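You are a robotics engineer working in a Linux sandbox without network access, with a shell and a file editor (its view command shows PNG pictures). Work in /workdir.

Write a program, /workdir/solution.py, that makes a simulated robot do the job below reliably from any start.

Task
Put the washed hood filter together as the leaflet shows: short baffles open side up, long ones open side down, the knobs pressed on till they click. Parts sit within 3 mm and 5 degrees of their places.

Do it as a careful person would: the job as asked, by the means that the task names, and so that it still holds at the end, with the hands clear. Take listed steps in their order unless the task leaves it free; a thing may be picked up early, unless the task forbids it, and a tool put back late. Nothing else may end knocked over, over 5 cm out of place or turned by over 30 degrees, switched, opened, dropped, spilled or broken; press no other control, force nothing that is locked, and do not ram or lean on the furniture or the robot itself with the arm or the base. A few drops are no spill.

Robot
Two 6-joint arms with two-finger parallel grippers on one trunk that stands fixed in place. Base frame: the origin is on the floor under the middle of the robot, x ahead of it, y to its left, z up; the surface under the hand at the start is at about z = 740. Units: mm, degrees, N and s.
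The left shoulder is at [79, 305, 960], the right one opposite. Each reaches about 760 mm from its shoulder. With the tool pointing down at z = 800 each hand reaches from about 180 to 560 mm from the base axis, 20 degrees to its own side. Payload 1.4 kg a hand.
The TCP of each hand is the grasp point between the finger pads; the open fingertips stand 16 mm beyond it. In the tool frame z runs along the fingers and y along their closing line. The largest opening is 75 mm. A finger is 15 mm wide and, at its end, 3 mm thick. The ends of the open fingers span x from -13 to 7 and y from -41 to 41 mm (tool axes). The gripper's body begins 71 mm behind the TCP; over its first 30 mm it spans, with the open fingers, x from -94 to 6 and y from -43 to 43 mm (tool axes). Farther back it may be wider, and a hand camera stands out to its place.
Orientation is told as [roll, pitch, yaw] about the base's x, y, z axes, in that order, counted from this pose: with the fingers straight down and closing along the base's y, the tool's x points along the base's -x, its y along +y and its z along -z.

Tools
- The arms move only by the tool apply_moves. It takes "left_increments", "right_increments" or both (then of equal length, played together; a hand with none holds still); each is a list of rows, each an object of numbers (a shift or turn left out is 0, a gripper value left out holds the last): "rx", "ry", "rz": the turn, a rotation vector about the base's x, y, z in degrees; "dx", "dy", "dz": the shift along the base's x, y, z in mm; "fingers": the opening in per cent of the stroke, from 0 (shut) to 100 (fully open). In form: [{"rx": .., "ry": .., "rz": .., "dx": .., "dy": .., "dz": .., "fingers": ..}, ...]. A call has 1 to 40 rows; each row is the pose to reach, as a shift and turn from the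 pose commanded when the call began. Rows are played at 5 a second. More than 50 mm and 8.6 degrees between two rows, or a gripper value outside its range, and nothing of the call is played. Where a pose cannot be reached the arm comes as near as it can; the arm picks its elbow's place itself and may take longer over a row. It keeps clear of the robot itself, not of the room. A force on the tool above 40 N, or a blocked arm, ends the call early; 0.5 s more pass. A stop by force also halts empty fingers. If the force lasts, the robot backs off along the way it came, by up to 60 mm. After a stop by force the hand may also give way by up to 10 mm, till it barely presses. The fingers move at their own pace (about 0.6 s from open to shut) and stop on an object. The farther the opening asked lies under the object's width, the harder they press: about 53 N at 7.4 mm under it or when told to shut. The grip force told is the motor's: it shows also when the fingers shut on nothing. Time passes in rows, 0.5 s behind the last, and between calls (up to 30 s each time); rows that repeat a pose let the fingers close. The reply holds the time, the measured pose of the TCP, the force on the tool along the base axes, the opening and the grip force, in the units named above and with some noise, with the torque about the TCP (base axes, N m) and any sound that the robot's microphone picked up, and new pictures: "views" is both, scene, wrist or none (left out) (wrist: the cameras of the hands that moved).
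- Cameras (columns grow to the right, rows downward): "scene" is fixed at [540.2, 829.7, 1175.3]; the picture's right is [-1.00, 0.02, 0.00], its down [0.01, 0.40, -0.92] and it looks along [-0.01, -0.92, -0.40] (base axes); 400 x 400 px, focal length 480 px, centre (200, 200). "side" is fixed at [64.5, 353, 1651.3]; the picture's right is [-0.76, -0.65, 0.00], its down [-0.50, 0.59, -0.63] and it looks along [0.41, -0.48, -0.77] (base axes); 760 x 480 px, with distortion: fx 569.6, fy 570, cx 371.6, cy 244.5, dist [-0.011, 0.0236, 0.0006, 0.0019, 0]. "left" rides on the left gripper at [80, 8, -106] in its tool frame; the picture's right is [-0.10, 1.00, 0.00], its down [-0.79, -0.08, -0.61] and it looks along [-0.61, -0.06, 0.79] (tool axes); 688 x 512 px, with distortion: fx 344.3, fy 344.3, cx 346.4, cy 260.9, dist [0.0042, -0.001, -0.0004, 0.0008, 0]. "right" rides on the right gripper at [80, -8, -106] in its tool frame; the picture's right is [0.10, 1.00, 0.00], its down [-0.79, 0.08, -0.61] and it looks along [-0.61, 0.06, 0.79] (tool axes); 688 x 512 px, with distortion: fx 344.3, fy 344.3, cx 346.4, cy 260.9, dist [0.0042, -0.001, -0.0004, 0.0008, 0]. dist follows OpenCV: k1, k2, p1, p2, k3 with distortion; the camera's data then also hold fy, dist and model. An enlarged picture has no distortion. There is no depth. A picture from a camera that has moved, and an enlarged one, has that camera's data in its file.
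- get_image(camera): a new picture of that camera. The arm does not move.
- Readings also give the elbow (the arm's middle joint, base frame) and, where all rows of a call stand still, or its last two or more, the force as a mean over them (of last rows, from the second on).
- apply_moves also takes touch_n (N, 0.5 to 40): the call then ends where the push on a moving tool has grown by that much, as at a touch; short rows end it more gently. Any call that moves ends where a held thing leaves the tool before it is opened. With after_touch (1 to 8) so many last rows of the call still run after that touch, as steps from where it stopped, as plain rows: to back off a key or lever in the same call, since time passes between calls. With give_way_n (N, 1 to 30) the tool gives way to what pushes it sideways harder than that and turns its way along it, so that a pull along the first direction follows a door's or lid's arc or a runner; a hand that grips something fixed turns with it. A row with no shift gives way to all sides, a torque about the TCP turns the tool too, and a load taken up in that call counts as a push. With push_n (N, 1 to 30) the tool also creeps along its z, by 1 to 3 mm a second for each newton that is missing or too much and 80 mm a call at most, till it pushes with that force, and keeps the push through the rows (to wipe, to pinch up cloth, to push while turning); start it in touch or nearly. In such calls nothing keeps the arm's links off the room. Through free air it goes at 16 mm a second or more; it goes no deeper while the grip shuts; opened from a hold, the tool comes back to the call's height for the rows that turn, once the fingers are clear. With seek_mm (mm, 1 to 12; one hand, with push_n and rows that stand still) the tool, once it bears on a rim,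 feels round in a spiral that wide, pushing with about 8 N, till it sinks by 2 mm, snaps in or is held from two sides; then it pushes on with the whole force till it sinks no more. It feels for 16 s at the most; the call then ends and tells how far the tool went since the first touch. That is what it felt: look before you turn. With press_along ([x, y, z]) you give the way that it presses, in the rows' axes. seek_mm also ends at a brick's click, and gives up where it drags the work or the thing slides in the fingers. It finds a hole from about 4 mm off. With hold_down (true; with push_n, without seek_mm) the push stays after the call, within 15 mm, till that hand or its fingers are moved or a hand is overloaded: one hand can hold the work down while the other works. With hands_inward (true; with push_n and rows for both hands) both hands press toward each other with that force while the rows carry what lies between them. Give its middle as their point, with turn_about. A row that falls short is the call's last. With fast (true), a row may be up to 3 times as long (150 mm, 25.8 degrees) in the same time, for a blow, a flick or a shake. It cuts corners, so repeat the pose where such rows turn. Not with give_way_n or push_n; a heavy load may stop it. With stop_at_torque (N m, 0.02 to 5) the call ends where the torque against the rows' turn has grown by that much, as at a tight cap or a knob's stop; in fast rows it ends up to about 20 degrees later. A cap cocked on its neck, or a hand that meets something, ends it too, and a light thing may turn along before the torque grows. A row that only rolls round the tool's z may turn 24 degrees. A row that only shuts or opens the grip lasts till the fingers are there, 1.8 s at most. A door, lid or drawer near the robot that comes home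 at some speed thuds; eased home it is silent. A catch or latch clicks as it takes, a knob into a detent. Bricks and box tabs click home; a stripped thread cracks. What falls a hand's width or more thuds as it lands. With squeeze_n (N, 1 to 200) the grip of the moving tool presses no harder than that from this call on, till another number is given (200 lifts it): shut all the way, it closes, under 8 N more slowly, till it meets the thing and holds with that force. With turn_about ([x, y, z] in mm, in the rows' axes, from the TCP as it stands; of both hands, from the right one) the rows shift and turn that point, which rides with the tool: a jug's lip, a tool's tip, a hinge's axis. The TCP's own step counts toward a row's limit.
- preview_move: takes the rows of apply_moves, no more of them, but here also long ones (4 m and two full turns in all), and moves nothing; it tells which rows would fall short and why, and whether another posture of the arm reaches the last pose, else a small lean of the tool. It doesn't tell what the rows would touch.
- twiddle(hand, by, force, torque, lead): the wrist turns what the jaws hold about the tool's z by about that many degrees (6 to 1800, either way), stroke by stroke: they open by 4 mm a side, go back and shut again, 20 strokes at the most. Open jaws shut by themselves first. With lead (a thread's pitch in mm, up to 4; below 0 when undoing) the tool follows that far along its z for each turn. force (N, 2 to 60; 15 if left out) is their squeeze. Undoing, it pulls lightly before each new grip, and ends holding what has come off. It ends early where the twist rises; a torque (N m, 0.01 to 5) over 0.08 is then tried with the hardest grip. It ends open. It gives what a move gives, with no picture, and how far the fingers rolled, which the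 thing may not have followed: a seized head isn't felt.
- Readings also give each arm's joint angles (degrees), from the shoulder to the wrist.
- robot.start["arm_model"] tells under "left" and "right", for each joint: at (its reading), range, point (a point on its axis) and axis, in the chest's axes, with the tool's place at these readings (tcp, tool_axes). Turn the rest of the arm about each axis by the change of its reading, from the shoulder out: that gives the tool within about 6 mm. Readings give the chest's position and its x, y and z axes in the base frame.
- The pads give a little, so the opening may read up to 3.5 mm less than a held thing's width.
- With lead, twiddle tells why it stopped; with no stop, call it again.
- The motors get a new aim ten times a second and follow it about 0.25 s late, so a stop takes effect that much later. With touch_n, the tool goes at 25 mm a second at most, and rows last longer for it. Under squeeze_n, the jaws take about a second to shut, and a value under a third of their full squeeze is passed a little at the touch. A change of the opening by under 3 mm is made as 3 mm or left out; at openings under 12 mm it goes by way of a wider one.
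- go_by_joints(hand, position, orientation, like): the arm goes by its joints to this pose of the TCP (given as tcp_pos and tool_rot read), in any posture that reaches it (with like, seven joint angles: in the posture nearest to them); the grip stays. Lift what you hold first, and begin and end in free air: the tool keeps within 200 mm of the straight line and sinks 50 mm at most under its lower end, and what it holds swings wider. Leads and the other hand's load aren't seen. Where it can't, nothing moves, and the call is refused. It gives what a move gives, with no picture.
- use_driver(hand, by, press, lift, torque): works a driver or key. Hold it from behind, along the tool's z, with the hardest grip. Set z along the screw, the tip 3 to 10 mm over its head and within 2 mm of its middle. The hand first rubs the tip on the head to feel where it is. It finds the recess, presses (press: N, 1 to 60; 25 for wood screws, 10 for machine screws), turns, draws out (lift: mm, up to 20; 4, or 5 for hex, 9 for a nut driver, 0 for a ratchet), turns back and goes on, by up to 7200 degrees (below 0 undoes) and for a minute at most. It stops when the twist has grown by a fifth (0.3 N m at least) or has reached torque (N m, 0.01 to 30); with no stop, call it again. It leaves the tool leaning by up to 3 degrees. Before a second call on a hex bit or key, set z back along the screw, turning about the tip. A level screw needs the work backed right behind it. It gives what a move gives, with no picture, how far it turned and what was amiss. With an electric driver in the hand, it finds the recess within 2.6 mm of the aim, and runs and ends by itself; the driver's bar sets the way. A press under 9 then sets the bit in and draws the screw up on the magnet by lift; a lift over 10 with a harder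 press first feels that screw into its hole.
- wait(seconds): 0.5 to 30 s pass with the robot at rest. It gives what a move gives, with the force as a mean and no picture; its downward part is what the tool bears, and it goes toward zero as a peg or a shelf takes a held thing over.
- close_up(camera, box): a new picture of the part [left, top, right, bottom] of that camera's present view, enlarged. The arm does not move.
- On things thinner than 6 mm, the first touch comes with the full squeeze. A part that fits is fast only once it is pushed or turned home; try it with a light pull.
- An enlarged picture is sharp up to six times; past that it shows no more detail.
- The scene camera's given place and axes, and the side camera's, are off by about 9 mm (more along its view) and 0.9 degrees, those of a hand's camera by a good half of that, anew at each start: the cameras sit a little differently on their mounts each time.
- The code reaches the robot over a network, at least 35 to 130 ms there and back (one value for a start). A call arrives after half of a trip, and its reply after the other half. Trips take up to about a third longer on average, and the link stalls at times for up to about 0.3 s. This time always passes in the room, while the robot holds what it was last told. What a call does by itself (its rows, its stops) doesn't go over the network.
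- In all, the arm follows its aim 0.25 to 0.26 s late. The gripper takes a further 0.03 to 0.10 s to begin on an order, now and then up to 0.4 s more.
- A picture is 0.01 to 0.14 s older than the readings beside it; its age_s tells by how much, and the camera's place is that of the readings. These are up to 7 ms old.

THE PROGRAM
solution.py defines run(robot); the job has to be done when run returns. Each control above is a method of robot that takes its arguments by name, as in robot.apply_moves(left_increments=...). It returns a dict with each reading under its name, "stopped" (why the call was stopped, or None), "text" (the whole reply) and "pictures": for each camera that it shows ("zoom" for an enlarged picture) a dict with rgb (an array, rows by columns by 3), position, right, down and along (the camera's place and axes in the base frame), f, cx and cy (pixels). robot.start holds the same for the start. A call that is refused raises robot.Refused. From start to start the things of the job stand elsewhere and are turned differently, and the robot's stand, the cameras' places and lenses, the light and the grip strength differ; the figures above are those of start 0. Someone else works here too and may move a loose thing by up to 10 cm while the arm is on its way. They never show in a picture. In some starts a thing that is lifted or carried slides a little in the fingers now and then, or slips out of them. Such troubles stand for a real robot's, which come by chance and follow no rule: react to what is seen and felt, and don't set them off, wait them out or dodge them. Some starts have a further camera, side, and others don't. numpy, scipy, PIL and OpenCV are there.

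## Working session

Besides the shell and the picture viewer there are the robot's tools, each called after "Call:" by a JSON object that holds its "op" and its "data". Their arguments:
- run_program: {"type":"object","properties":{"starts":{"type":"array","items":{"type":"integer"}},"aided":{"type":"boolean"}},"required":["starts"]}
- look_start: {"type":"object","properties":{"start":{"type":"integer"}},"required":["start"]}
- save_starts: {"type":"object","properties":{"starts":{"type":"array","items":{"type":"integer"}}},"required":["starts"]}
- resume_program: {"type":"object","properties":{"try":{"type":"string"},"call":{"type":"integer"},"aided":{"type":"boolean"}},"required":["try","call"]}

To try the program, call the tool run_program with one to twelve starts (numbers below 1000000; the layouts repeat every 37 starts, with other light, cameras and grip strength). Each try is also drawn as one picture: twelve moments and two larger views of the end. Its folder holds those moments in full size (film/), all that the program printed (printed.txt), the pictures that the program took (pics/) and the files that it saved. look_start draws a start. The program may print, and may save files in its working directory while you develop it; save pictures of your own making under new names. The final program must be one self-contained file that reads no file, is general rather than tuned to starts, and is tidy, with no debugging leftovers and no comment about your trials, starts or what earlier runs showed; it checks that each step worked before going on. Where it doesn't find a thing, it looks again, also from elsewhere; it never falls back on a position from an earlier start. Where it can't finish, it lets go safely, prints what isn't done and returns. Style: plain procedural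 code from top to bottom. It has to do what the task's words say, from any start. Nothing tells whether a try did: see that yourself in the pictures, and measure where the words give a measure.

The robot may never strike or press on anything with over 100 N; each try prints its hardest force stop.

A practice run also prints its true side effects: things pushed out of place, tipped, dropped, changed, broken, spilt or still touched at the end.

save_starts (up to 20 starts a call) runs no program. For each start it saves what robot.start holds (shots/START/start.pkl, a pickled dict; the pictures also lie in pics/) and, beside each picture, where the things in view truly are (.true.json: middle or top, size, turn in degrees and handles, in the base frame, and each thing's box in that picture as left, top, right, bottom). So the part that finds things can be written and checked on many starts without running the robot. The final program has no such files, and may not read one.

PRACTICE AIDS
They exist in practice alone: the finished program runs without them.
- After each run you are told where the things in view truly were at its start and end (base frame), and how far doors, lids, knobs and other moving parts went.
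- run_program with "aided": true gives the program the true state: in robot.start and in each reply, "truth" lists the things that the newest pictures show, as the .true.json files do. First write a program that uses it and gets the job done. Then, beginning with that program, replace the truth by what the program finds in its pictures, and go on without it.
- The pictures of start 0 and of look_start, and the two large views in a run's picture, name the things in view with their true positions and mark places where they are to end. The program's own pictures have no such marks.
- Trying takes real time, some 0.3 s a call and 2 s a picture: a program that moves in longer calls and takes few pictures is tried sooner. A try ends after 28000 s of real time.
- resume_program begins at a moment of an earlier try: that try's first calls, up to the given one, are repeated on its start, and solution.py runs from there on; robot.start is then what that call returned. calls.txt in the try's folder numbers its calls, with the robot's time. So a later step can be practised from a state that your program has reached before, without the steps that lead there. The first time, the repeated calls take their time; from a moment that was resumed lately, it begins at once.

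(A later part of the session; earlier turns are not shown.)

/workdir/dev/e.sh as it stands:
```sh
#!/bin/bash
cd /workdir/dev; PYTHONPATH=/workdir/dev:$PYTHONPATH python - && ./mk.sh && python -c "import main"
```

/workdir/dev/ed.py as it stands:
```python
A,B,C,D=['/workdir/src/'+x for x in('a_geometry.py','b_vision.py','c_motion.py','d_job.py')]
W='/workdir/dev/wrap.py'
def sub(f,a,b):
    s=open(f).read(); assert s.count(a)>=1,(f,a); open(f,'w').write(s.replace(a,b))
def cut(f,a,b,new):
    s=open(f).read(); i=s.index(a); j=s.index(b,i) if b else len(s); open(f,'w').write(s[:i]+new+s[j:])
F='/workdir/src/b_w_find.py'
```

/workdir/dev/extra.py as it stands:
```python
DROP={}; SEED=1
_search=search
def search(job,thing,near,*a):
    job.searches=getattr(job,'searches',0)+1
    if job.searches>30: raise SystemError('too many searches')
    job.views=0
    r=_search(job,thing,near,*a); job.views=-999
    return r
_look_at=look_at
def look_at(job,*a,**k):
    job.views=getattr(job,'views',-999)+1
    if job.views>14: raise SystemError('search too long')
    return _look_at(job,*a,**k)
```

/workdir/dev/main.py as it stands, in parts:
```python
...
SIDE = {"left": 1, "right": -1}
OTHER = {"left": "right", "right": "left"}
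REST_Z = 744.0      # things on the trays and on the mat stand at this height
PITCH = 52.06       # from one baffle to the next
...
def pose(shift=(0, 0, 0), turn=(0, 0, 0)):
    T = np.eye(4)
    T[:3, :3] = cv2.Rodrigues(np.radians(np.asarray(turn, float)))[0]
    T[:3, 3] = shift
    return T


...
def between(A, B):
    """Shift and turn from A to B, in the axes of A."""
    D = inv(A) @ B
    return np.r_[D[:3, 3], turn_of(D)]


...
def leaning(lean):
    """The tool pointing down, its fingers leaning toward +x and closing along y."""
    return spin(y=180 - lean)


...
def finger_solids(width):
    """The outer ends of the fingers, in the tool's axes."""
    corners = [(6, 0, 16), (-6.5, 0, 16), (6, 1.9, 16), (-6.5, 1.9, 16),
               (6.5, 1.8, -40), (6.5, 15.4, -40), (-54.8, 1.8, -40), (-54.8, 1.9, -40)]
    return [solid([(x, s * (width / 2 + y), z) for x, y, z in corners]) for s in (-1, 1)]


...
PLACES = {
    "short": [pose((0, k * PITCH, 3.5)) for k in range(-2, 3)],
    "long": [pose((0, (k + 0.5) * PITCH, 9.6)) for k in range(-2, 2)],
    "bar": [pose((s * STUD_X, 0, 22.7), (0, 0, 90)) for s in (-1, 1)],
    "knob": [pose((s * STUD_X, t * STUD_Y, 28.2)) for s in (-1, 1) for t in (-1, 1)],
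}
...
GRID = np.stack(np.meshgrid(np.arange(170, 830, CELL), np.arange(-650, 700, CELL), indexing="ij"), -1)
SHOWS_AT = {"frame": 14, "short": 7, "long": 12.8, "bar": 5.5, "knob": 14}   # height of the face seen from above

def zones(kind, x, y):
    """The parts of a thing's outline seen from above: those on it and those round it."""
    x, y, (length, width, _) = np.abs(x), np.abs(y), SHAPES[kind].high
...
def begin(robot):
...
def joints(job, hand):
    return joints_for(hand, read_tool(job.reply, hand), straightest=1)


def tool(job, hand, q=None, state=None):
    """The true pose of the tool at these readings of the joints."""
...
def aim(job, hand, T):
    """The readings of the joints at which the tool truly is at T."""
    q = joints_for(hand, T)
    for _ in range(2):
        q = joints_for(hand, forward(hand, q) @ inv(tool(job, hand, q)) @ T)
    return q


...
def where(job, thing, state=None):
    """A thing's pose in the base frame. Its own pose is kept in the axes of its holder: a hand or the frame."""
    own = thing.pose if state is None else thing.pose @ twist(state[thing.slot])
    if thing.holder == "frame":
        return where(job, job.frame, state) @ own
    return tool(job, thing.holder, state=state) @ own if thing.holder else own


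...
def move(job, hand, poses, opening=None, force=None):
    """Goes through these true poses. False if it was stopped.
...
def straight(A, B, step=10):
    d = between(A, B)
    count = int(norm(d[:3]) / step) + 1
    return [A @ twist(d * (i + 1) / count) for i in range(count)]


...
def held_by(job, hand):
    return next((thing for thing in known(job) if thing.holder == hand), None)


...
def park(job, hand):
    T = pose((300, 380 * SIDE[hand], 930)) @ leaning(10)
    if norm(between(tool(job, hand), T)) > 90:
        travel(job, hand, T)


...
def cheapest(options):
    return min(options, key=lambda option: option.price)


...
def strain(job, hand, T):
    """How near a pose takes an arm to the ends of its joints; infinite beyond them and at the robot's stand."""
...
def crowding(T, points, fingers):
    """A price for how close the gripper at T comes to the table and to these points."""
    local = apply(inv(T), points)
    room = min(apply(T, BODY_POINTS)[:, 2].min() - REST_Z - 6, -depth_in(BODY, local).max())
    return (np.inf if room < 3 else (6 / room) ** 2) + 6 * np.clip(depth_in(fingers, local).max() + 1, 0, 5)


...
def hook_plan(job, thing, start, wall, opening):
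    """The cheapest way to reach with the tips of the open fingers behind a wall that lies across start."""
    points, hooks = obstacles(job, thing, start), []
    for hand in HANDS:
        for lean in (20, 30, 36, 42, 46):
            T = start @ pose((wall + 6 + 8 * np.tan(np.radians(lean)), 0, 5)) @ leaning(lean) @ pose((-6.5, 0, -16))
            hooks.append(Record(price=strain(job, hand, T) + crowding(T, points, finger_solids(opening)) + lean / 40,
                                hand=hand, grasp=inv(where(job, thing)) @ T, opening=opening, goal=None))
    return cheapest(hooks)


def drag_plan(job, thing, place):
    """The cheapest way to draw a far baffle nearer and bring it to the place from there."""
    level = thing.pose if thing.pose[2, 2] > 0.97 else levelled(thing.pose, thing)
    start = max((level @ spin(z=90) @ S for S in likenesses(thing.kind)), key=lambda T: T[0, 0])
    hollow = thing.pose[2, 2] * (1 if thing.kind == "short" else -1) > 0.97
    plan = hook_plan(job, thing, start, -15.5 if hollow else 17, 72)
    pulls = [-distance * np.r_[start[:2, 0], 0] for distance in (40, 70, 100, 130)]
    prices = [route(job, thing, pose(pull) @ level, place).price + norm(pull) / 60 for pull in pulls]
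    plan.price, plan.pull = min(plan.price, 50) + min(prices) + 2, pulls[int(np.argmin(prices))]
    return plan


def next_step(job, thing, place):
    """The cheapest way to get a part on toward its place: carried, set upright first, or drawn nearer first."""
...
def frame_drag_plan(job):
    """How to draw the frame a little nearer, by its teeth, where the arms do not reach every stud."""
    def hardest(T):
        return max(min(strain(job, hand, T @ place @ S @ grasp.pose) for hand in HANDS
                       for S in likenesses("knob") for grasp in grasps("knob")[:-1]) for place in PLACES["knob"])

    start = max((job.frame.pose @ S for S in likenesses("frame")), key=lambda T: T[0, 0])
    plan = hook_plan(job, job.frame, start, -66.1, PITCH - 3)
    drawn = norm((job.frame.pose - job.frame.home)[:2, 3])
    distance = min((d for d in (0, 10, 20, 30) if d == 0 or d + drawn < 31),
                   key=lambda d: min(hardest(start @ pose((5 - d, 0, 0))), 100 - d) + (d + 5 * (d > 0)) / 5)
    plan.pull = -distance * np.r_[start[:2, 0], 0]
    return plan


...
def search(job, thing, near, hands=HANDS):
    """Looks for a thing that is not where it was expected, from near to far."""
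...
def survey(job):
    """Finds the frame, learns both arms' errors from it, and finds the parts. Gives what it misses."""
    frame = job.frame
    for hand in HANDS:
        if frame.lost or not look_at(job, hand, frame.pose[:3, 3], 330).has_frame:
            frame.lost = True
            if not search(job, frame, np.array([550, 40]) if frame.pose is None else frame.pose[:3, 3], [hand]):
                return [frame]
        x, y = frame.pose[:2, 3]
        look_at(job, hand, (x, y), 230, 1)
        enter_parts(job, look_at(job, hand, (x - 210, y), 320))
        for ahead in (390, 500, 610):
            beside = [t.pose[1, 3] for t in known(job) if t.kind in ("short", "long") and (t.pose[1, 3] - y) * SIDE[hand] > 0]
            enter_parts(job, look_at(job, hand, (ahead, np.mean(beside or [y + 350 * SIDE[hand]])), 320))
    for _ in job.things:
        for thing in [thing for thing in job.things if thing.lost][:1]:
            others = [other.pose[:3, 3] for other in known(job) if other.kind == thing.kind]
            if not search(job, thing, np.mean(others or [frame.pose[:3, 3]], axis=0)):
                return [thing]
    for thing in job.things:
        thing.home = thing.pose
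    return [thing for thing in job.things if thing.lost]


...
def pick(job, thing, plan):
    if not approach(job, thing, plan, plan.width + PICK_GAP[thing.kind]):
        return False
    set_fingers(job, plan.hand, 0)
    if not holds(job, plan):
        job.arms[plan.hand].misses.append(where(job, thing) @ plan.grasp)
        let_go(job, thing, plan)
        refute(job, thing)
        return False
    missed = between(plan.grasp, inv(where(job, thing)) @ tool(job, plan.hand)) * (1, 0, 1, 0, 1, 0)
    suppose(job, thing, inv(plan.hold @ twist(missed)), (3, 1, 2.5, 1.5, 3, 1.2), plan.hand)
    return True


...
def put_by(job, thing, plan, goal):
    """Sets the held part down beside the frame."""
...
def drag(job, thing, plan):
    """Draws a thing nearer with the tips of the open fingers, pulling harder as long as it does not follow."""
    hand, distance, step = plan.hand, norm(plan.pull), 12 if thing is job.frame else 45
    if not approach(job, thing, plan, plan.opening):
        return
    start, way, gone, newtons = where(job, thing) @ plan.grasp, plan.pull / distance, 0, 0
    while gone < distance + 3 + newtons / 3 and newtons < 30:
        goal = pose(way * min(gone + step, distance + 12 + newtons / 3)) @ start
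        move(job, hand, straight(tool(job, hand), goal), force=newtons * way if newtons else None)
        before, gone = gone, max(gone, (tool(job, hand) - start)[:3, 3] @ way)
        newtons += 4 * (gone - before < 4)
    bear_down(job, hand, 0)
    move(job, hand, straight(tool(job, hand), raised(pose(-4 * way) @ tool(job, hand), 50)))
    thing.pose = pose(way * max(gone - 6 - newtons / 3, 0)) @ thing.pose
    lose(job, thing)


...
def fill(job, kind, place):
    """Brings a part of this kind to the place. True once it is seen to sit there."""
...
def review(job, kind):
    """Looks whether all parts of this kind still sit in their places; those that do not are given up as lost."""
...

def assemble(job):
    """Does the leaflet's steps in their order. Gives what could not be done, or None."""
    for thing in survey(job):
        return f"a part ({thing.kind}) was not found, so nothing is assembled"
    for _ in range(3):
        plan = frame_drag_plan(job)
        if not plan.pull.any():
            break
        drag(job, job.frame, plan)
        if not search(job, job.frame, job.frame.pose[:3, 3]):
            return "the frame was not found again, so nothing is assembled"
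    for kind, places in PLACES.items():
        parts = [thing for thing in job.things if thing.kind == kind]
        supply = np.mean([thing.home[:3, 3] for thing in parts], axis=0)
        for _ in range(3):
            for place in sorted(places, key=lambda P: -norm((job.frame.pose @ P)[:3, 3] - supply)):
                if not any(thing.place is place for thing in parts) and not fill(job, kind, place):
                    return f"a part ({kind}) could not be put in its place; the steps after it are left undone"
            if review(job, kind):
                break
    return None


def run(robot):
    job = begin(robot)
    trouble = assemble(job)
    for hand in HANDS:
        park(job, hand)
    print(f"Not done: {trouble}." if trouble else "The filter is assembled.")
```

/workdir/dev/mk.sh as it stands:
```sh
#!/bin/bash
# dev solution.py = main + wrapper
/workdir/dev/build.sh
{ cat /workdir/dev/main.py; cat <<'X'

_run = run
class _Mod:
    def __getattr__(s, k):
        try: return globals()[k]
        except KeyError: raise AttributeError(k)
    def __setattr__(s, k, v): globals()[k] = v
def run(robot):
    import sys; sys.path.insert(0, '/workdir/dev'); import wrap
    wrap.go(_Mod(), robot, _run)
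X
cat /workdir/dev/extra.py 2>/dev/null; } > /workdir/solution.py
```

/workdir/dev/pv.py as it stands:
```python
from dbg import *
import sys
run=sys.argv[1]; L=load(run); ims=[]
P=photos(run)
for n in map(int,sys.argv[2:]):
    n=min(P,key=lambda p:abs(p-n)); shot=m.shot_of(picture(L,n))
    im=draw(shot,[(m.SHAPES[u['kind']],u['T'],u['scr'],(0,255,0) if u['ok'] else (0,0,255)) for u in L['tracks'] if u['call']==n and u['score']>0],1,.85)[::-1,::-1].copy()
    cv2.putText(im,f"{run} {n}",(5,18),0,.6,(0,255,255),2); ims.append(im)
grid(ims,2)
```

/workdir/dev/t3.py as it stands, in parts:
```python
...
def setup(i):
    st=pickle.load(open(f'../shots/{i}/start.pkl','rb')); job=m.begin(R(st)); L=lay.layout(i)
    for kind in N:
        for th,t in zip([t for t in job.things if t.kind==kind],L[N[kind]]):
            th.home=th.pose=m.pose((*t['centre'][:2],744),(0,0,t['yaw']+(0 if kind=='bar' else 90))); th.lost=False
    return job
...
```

```bash
cd /workdir; dev/e.sh <<'X'
from ed import *
cut(C,"        for lean in (20, 30, 36, 42, 46):","    return cheapest(hooks)",'''        for lean in (20, 30, 36, 42, 46, 49, 52):
            behind, height = 6 + 8 * np.tan(np.radians(min(lean, 46))), 5 + max(0, lean - 46) / 3
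            T = start @ pose((wall + behind, 0, height)) @ leaning(lean) @ pose((-6.5, 0, -16))
            price = min(strain(job, hand, T), 99 - lean - SIDE[hand] * T[1, 3] / 100) + lean / 40
            hooks.append(Record(price=price + crowding(T, points, finger_solids(opening)),
                                hand=hand, grasp=inv(where(job, thing)) @ T, opening=opening, goal=None))
''')
sub(C,'''    distance = min((d for d in (0, 10, 20, 30) if d == 0 or d + drawn < 31),
                   key=lambda d: min(hardest(start @ pose((5 - d, 0, 0))), 100 - d) + (d + 5 * (d > 0)) / 5)''','''    distance = min((d for d in (0, 10, 20, 30, 38) if d == 0 or d + drawn < 39),
                   key=lambda d: min(hardest(start @ pose((5 - d, 0, 0))), 100 - d) + (d > 0) * (1 + d / 5 + 12 * (d + drawn > 31)))''')
sub(D,'''        move(job, hand, straight(tool(job, hand), goal), force=newtons * way if newtons else None)
''','''        if not move(job, hand, straight(tool(job, hand), goal), force=newtons * way if newtons else None):
            break
''')
X
cd dev; grep -n "def behind" main.py; sed -i 's/behind, height = 6/beyond, height = 6/; s/wall + behind, 0, height/wall + beyond, 0, height/' ../src/c_motion.py; ./mk.sh; python - <<'X'
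from t3 import *
for x in (700,737,745,752,760,775):
    job=setup(9); th=max([t for t in job.things if t.kind=='short'],key=lambda t:t.pose[0,3])
    for t in job.things:
        if t.kind=='short' and t is not th: t.lost=True
    th.pose[0,3]=x
    p=m.next_step(job,th,m.PLACES['short'][4]); T=th.pose@p.grasp; print(x,p.hand,round(p.price,1),p.pull,np.degrees(np.arccos(-T[2,2])).round(),(m.tool(job,p.hand,m.aim(job,p.hand,T))-T)[:3,3])
for i,dx in((14,0),(14,10),(14,20),(1,0),(1,15),(1,30),(11,0),(5,0)):
    job=setup(i); job.frame.pose[0,3]+=dx; job.frame.home=job.frame.pose; p=m.frame_drag_plan(job); print(i,dx,p.pull,p.hand,round(p.price,1))
X
```

```text
313:def behind(solids, T, points, grow):
700 left 9.6 [-129.82    6.8    -0.  ] 46.0 [ 0.  0. -0.]
737 left 18.8 [-129.82    6.8    -0.  ] 52.0 [-0.  0.  0.]Traceback (most recent call last):
  File "<stdin>", line 7, in <module>
AttributeError: 'types.SimpleNamespace' object has no attribute 'pull'
```

```bash
cd /workdir; dev/e.sh <<'X'
from ed import *
sub(C,"for distance in (40, 70, 100, 130)]","for distance in (40, 70, 100, 130, 170)]")
X
cd dev; python - <<'X'
from t3 import *
for x in (700,737,745,752,760,775):
    job=setup(9); th=max([t for t in job.things if t.kind=='short'],key=lambda t:t.pose[0,3])
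    for t in job.things:
        if t.kind=='short' and t is not th: t.lost=True
    th.pose[0,3]=x
    p=m.next_step(job,th,m.PLACES['short'][4]); T=th.pose@p.grasp; print(x,p.hand,round(p.price,1),p.pull,np.degrees(np.arccos(-T[2,2])).round(),(m.tool(job,p.hand,m.aim(job,p.hand,T))-T)[:3,3])
for i,dx in((14,0),(14,10),(14,20),(1,0),(1,15),(1,30),(11,0),(5,0)):
    job=setup(i); job.frame.pose[0,3]+=dx; job.frame.home=job.frame.pose; p=m.frame_drag_plan(job); print(i,dx,p.pull,p.hand,round(p.price,1))
X
```

```text
700 left 7.4 [-169.77    8.9    -0.  ] 46.0 [ 0.  0. -0.]
737 left 11.6 [-169.77    8.9    -0.  ] 52.0 [-0.  0.  0.]
745 left 13.9 [-169.77    8.9    -0.  ] 52.0 [-0. -0.  0.]
752 left 55.3 [-169.77    8.9    -0.  ] 52.0 [0. 0. 0.]
760 left 55.7 [-169.77    8.9    -0.  ] 52.0 [-6.86 -1.24  0.14]
775 left 59.2 [-169.77    8.9    -0.  ] 52.0 [-21.38  -3.77   0.43]
14 0 [-30.    -0.52  -0.  ] left 1.0
14 10 [-37.99  -0.66  -0.  ] left 1.0
14 20 [-30.    -0.52  -0.  ] left 1.1
1 0 [-10.  -0.  -0.] right 1.0
1 15 [-20.  -0.  -0.] right 1.1
1 30 [-38.  -0.  -0.] right 1.2
11 0 [0. 0. 0.] left 1.1
5 0 [0. 0. 0.] left 1.1
```

```bash
cd /workdir; dev/e.sh <<'X'
from ed import *
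sub(C,'''                   key=lambda d: min(hardest(start @ pose((5 - d, 0, 0))), 100 - d) + (d > 0) * (1 + d / 5 + 12 * (d + drawn > 31)))''','''                   key=lambda d: min(hardest(start @ pose((5 - d, 0, 0))), 200 - 3 * d)
                   + (d > 0) * (1 + d / 5 + 12 * (d + drawn > 31)))''')
X
cd runs; awk '$1>=120 && $1<=140' 024_start37/trace.txt | cut -c1-120; awk '$1>=425 && $1<=446' 024_start55/trace.txt | cut -c1-120; grep -B1 "lowered False" 024_start55/trace.txt | grep lowered; cd ../dev; python pv.py 024_start37 127 131
```

```text
 121     settle n=3 [0.8 0.2 0.9]
 122   picked True w=0.9
 122  put_in short2 to [ 0.  52.1  3.5]
 124      #98 l frame0 ok 0.50 [ 0.9 -2.1  3.  -0.3 -0.2 -0.1]
 124      #99 l short2* ok 0.71 [ 1.3 -0.3 -0.1  0.3  0.2 -0.1]
 126     settle n=2 [-0.1 -0.4  0.3]
 127      #100 l frame0 NO 0.42 [ 2.5  0.9 -3.1  0.2  0.6  0.1]
 128      #101 l frame0 NO 0.31 [-5.8 -1.5 -1.4  0.   0.4 -0.5]
 129      #102 l frame0 NO 0.30 [-5.4 -1.2 -1.7  0.1  0.3 -0.5]
 129    lined False [-0.1 -0.3  0.3  0.2  0.1 -0. ] sd [0.9 0.3 0.5 0.6 0.4 0.2]
 129  SEARCH frame0 near [588.5 -69.6 743.2]
 132      #103 r frame0 ok 0.73 new
 132   FOUND True [585.3 -69.6 742.5  -0.1   0.6  -0.9]
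 135      #104 l frame0 ok 0.53 [ 2.2  0.9 -2.   0.2 -0.1 -0.1]
 135      #105 l short2* ok 0.71 [-0.1 -0.1 -0.1  0.2  0.1 -0.1]
 137     settle n=2 [ 0.3  2.  -2.8]
 138      #106 l frame0 ok 0.51 [ 1.2  2.5 -0.8 -0.1 -0.1  0.2]
 138      #107 l short2* ok 0.75 [ 0.  0. -0.  0.  0.  0.]
 138    lined True [-0.9 -0.4  0.2  0.2  0.2 -0.2] sd [0.5 0.2 0.3 0.3 0.2 0.1]
 140     force [ 0  0 -3] at [552.5 -34.5 767.4] off [-2.8 -1.9 -2.8] F=[9.4, -6.7, 1.5]
 425     force [ 0  0 -4] at [491.5 100.  822.2] off [10.7 -3.4 -0.2] F=[2.7, -2.3, -1.8]
 426     force [ 0  0 -4] at [486.1 100.8 821.7] off [ 9.8 -4.8 -0.5] F=[5.6, -4.4, -0.9]
 427     force [ 0  0 -4] at [488.3 102.4 816.1] off [ 6.5 -0.6 -5.6] F=[2.2, -0.4, -1.6]
 428     force [ 0  0 -4] at [489.2 100.1 811.5] off [ 2.9 -0.8 -4.6] F=[-1.4, 0.4, 1.0]
 429     force [0 0 0] at [490.8 102.1 812.7] off [1.7 2.  1.2] F=[-4.9, 2.3, -1.7]
 429    lowered True [6.4 0.4 4.8] F=[-4.9, 2.3, -1.7]
 432      #279 r frame0 ok 0.63 [ 0.4  0.4 -0.2 -0.1 -0.2 -0.1]
 432      #280 r bar11 ok 0.49 [ 0.2 -0.2 -1.2 -2.4  2.  -0.4]
 433   put [-88.9  -0.4  21.7   0.    3.  -90.4] lost=False holder=frame
 435      #281 l frame0 ok 0.66 [-1.7  1.1  1.2 -0.2 -0.   0.1]
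 435      #282 l bar10 ok 0.71 [-0.6 -0.8 -0.7  0.1 -0.6 -0.7]
 435      #283 l bar11 NO 0.31 [ 0.5 -1.8  2.4 -0.7 -1.1 -0.4]
 438      #284 r frame0 ok 0.64 [ 0.3  0.4  0.4  0.2 -0.2 -0. ]
 438      #285 r bar11 NO 0.38 [ 2.   0.6 -0.6 -0.7 -0.2  0.2]
 438 REVIEW bar False [ 0.4  0.1 -1. ]
 438 FILL bar [-88.7   0.   22.7] t=664
 438  SEARCH bar11 near [487.7 102.4 766.2]
 441      #286 l frame0 ok 0.58 [-2.2 -1.4 -0.2 -0.1  0.  -0.2]
 443      #287 l frame0 ok 0.58 [-1.  -0.4  0.   0.2 -0.  -0. ]
 443   FOUND True [491.8 102.6 768.5  -1.6  -1.2  78.9]
 443  pick left bar11 at [491.8 102.6 768.5] up=1.00 g=[ 1.2  3.2 39.6] z=[-1.7 -4.6 -8.7] price 0.7
 445      #288 l frame0 ok 0.62 [-1.8  1.4  0.  -0.2  0.4 -0. ]
 445      #289 l bar11 ok 0.66 [ 0.1 -1.2  0.   1.2  0.2 -0. ]
 446     settle n=1 [-0.2  0.3 -0.4]
  73    lowered False [11.1 -7.2 15.6] F=[11.6, -4.8, -1.8]
 299    lowered False [ 8.2 -0.4  8.8] F=[-3.3, -1.6, -0.9]
 318    lowered False [ 9.8 -3.4  8.7] F=[6.4, 5.8, -1.2]
 395    lowered False [ 7.5 -1.7  6. ] F=[0.1, -0.7, -3.6]
 412    lowered False [ 7.3 -1.6 11.5] F=[-2.4, 2.3, -1.5]
```

View /workdir/dev/m.png

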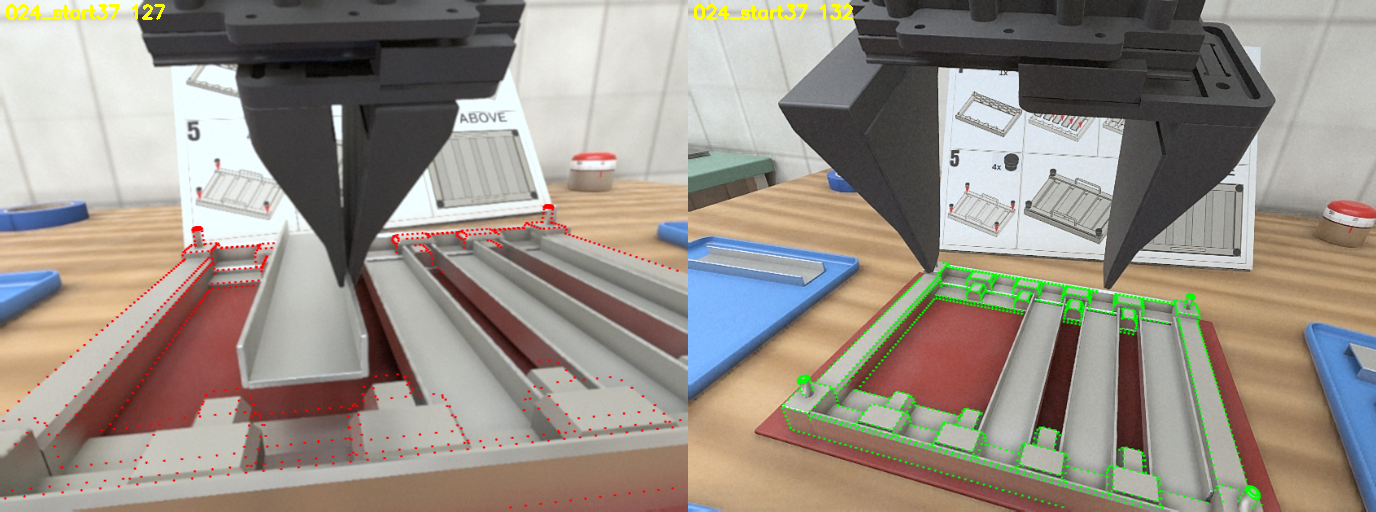

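```bash
cd /workdir/dev; cat > lw.py <<'X'
import glob,re,sys,numpy as np
np.set_printoptions(precision=0,suppress=True,linewidth=200)
V=lambda s:np.array([float(x) for x in s.split()])
from collections import Counter
cnt=Counter()
for f in sorted(sum([glob.glob(f'../runs/{p}*/trace.txt') for p in sys.argv[1:]],[])):
    F=[]
    for l in open(f):
        if ' pick ' in l: hand=l.split()[2]; kind=re.sub(r'\d','',l.split()[3]); F=[]
        k=re.search(r'force \[(.*?)\] at \[(.*?)\] off \[(.*?)\]',l)
        if k: F.append((V(k[1]),V(k[2])))
        if 'lined' in l: F=[]
        k=re.search(r'lowered (\w+) \[(.*?)\]',l)
        if k:
            n=sum(f_[2]==-4 for f_,p in F); cnt[kind,k[1],n]+=1
            if n:
                T=F[-1][1]-V(k[2]); w=T[:2]-(60,300 if hand=='left' else -300); r=np.linalg.norm(w); w/=r
                print(f.split('/')[2][4:],l[:4],kind,k[1][0],'az %d'%np.degrees(np.arctan2(w[1],w[0])),' '.join('(%.0f,%.0f,%.0f)'%((p-T)[:2]@w,(p-T)[:2]@(-w[1],w[0]),(p-T)[2]) for f_,p in F[:-1]))
print(sorted(cnt.items()))
X
python lw.py 019 024
```

```text
start10  100 short F az -22 (-0,0,13) (-1,-1,14) (-0,-0,12) (-0,-1,11) (1,-0,11)
start10  157 short F az -20 (-1,0,13) (-2,-0,14) (-3,0,13) (-2,-0,12) (-1,-1,10)
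start10  189 long T az 29 (-2,-2,7) (-2,0,6) (-4,1,6) (-2,-1,5) (2,-1,-2)
start10  254 long T az 34 (-2,0,1)
start12  156 long T az -13 (-2,-0,6) (-2,0,5) (-2,-1,4) (-2,1,2)
start13  286 bar T az 38 (1,-2,10) (-2,-2,9) (0,-2,8) (5,-0,6) (6,-2,4)
start15  155 long T az -22 (-1,-0,6) (-1,1,5) (-2,-0,5) (-2,0,3)
start15  179 long T az 41 (-2,1,1)
start15  238 bar F az -19 (4,1,14) (-2,1,9) (0,1,8) (3,-0,8) (5,-0,8)
start15  256 bar F az -19 (3,-1,16) (-1,-2,14) (0,-0,11) (2,-1,8) (4,-1,8)
start15  271 bar T az -19 (-3,-1,9) (-4,-0,4)
start16  290 bar F az 32 (1,-0,16) (-1,0,16) (-0,-1,16) (0,0,16) (1,-0,16)
start17   98 short F az -10 (6,-0,13) (1,-1,12) (3,1,13) (7,1,14) (10,1,14)
start17  185 long T az -17 (7,2,6) (1,1,7) (-2,0,6) (-2,0,3)
start17  272 bar T az -14 (1,1,16) (-4,1,16) (-3,3,15) (0,1,15) (-0,1,2)
start17  295 bar T az -21 (-0,1,8) (-2,2,6) (-3,1,6) (-1,1,3)
start4   77 short F az 23 (-3,0,12) (-4,0,14) (-4,-0,12) (-3,1,12) (-3,-1,10)
start4  195 short F az -29 (-5,0,14) (-6,-0,15) (-6,-0,13) (-4,0,12) (-3,1,11)
start4  258 long T az 30 (3,-2,10) (-2,-0,7) (-1,-1,0)
start4  366 bar F az -41 (1,2,10) (-2,1,10) (-1,2,9) (4,-0,9) (6,0,6)
start4  384 bar F az -41 (-8,-3,20) (-18,-2,18) (-16,-3,14) (-11,-2,9) (-10,-3,9)
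start4  413 bar T az -41 (-0,-1,17) (-2,-2,13) (-1,-1,5) (-0,-2,2)
start37  306 bar T az 20 (-2,2,5) (-3,3,2)
start38  268 long T az 27 (-2,0,2)
start38  386 bar F az 28 (2,-0,10) (1,-1,7) (2,-1,7) (4,-2,5) (5,-3,5)
start38  403 bar F az 28 (2,-1,17) (-3,1,17) (-1,2,17) (4,1,17) (8,1,16)
start42   66 short T az 23 (3,2,14) (-4,0,10) (-3,0,1)
start44   78 short T az -29 (4,-1,12) (-4,-0,10) (-2,-0,1)
start44  330 bar T az -23 (-2,-0,7) (-5,0,5) (-3,3,-0)
start44  359 bar T az -27 (2,-1,14) (-1,-1,12) (1,-0,3)
start46  442 bar T az -32 (0,-1,15) (-2,-1,12) (-2,-1,4)
start48   87 short T az 25 (2,1,13) (-4,0,10) (-3,-0,1)
start55   73 short F az -27 (7,-0,11) (1,-2,11) (5,1,12) (7,-1,12) (11,-1,12)
start55  299 long F az 34 (2,-0,9) (-1,2,8) (-0,-1,8) (3,-2,7) (6,-4,7)
start55  318 long F az 34 (3,-5,8) (3,-5,7) (0,-3,7) (1,-5,6) (3,-4,6) (6,-8,6)
start55  353 bar T az -21 (-0,-2,15) (-3,-4,9) (-3,-1,1)
start55  395 bar F az -24 (7,-1,11) (4,-1,14) (5,0,14) (6,-1,11) (7,0,5)
start55  412 bar F az -24 (5,2,15) (2,-0,14) (2,1,12) (4,1,9) (6,0,9)
start55  429 bar T az -25 (7,1,14) (2,-0,14) (3,2,8) (5,1,4)
[(('bar', 'False', np.int64(5)), 9), (('bar', 'True', np.int64(0)), 23), (('bar', 'True', np.int64(2)), 2), (('bar', 'True', np.int64(3)), 5), (('bar', 'True', np.int64(4)), 2), (('bar', 'True', np.int64(5)), 2), (('knob', 'True', 0), 8), (('long', 'False', np.int64(5)), 2), (('long', 'True', 0), 67), (('long', 'True', np.int64(1)), 3), (('long', 'True', np.int64(3)), 4), (('long', 'True', np.int64(4)), 1), (('short', 'False', np.int64(5)), 6), (('short', 'True', 0), 83), (('short', 'True', np.int64(3)), 3)]
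```

```bash
cd /workdir/runs; cat 0*/trace.txt | grep -i "heard" | sed -E 's/^ *[0-9]+ +//' | sort | uniq -c; cat 0*/trace.txt | grep "STOP" | sed -E 's/^ *[0-9]+ +//; s/[0-9]+/N/g; s/(left|right) hand/H/' | cut -c1-110 | sort | uniq -c; grep -l Traceback 0*/trace.txt | tail -12; awk 'length>125' ../dev/main.py | wc -l; cd ../dev; python - <<'X'
import ast,re
s=open('main.py').read(); t=ast.parse(s)
for n in t.body:
    if isinstance(n,ast.FunctionDef):
        c=len(re.findall(r'\b'+n.name+r'\b',s))
        if c<2: print('unused',n.name)
    if isinstance(n,ast.Assign):
        for x in ast.walk(n.targets[0]):
            if isinstance(x,ast.Name) and len(re.findall(r'\b'+x.id+r'\b',s))<2: print('unused',x.id)
X
python -m pyflakes main.py 2>&1 | head
```

```text
      1 HEARD heard: thud
    109 TEXT heard: snap
     28 STOP injected: the held thing left the tool
      5 STOP stopped in row N (H): it sank and bears again, or is held from two sides; the commanded pose is now the m
     24 STOP stopped in row N (H): the arm was blocked (hand on something outside); the commanded pose is now the meas
      6 STOP stopped in row N (H): the arm was blocked; the commanded pose is now the measured one
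      3 STOP stopped in row N (H): the force on the tool passed its limit at N N (the readings are from after the stop
     12 STOP stopped in row N (H): the held thing left the tool; the commanded pose is now the measured one
013_start0/trace.txt
013_start11/trace.txt
015_start9/trace.txt
016_start10/trace.txt
016_start12/trace.txt
016_start14/trace.txt
016_start19/trace.txt
016_start2/trace.txt
016_start3/trace.txt
016_start4/trace.txt
016_start6/trace.txt
017_start12/trace.txt
3
python3.13: No module named pyflakes
```

```bash
cd /workdir; dev/e.sh <<'X'
from ed import *
cut(D,"def assemble(job):",None,'''def assemble(job):
    """Does the leaflet's steps in their order. Gives the reason why it had to stop, or None."""
    for thing in survey(job):
        return f"a {NAMES[thing.kind]} was not found"
    for _ in range(4):
        plan = frame_drag_plan(job)
        if not plan.pull.any():
            break
        drag(job, job.frame, plan)
        if not search(job, job.frame, job.frame.pose[:3, 3]):
            return "the frame was not found again"
    for kind, places in PLACES.items():
        parts = [thing for thing in job.things if thing.kind == kind]
        supply = np.mean([thing.home[:3, 3] for thing in parts], axis=0)
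        for last_round in (False, False, True):
            for place in sorted(places, key=lambda P: -norm((job.frame.pose @ P)[:3, 3] - supply)):
                if not any(thing.place is place for thing in parts) and not fill(job, kind, place):
                    return f"a {NAMES[kind]} could not be brought to its place"
            if last_round or review(job, kind):
                break
    return None


def run(robot):
    job = begin(robot)
    try:
        trouble = assemble(job)
    except (robot.Refused, np.linalg.LinAlgError) as error:
        trouble = f"a step failed ({error})"
        for hand, arm in job.arms.items():
            arm.command, arm.slack = joints(job, hand), 0
    for hand, arm in job.arms.items():
        if held_by(job, hand):
            put_by(job, held_by(job, hand), arm.plan, arm.plan.start)
        park(job, hand)
    missing = [NAMES[thing.kind] for thing in job.things[1:] if thing.place is None]
    print(f"Stopped because {trouble}. Not in place: {', '.join(missing)}." if trouble else "The filter is assembled.")
''')
sub(D,'''    missed = between(plan.grasp''','''    job.arms[plan.hand].plan = plan
    missed = between(plan.grasp''')
sub(D,"np.array([550, 40]) if frame.pose is None","np.array([550, 0]) if frame.pose is None")
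sub(A,'''REST_Z = 744.0''','''NAMES = {"frame": "filter frame", "short": "short baffle", "long": "long baffle", "bar": "clamp bar", "knob": "knob"}
REST_Z = 744.0''')
sub(B,'''}   # height of the face seen from above

def zones''','''}   # height of the face seen from above


def zones''')
X
awk 'length>120' dev/main.py | wc -l; sed -i '1s/.*/DROP=dict(short=.15,long=.2,bar=.3,knob=.25); SEED=5/' dev/extra.py; dev/mk.sh; head -1 dev/extra.py
```

```text
12
DROP=dict(short=.15,long=.2,bar=.3,knob=.25); SEED=5
```

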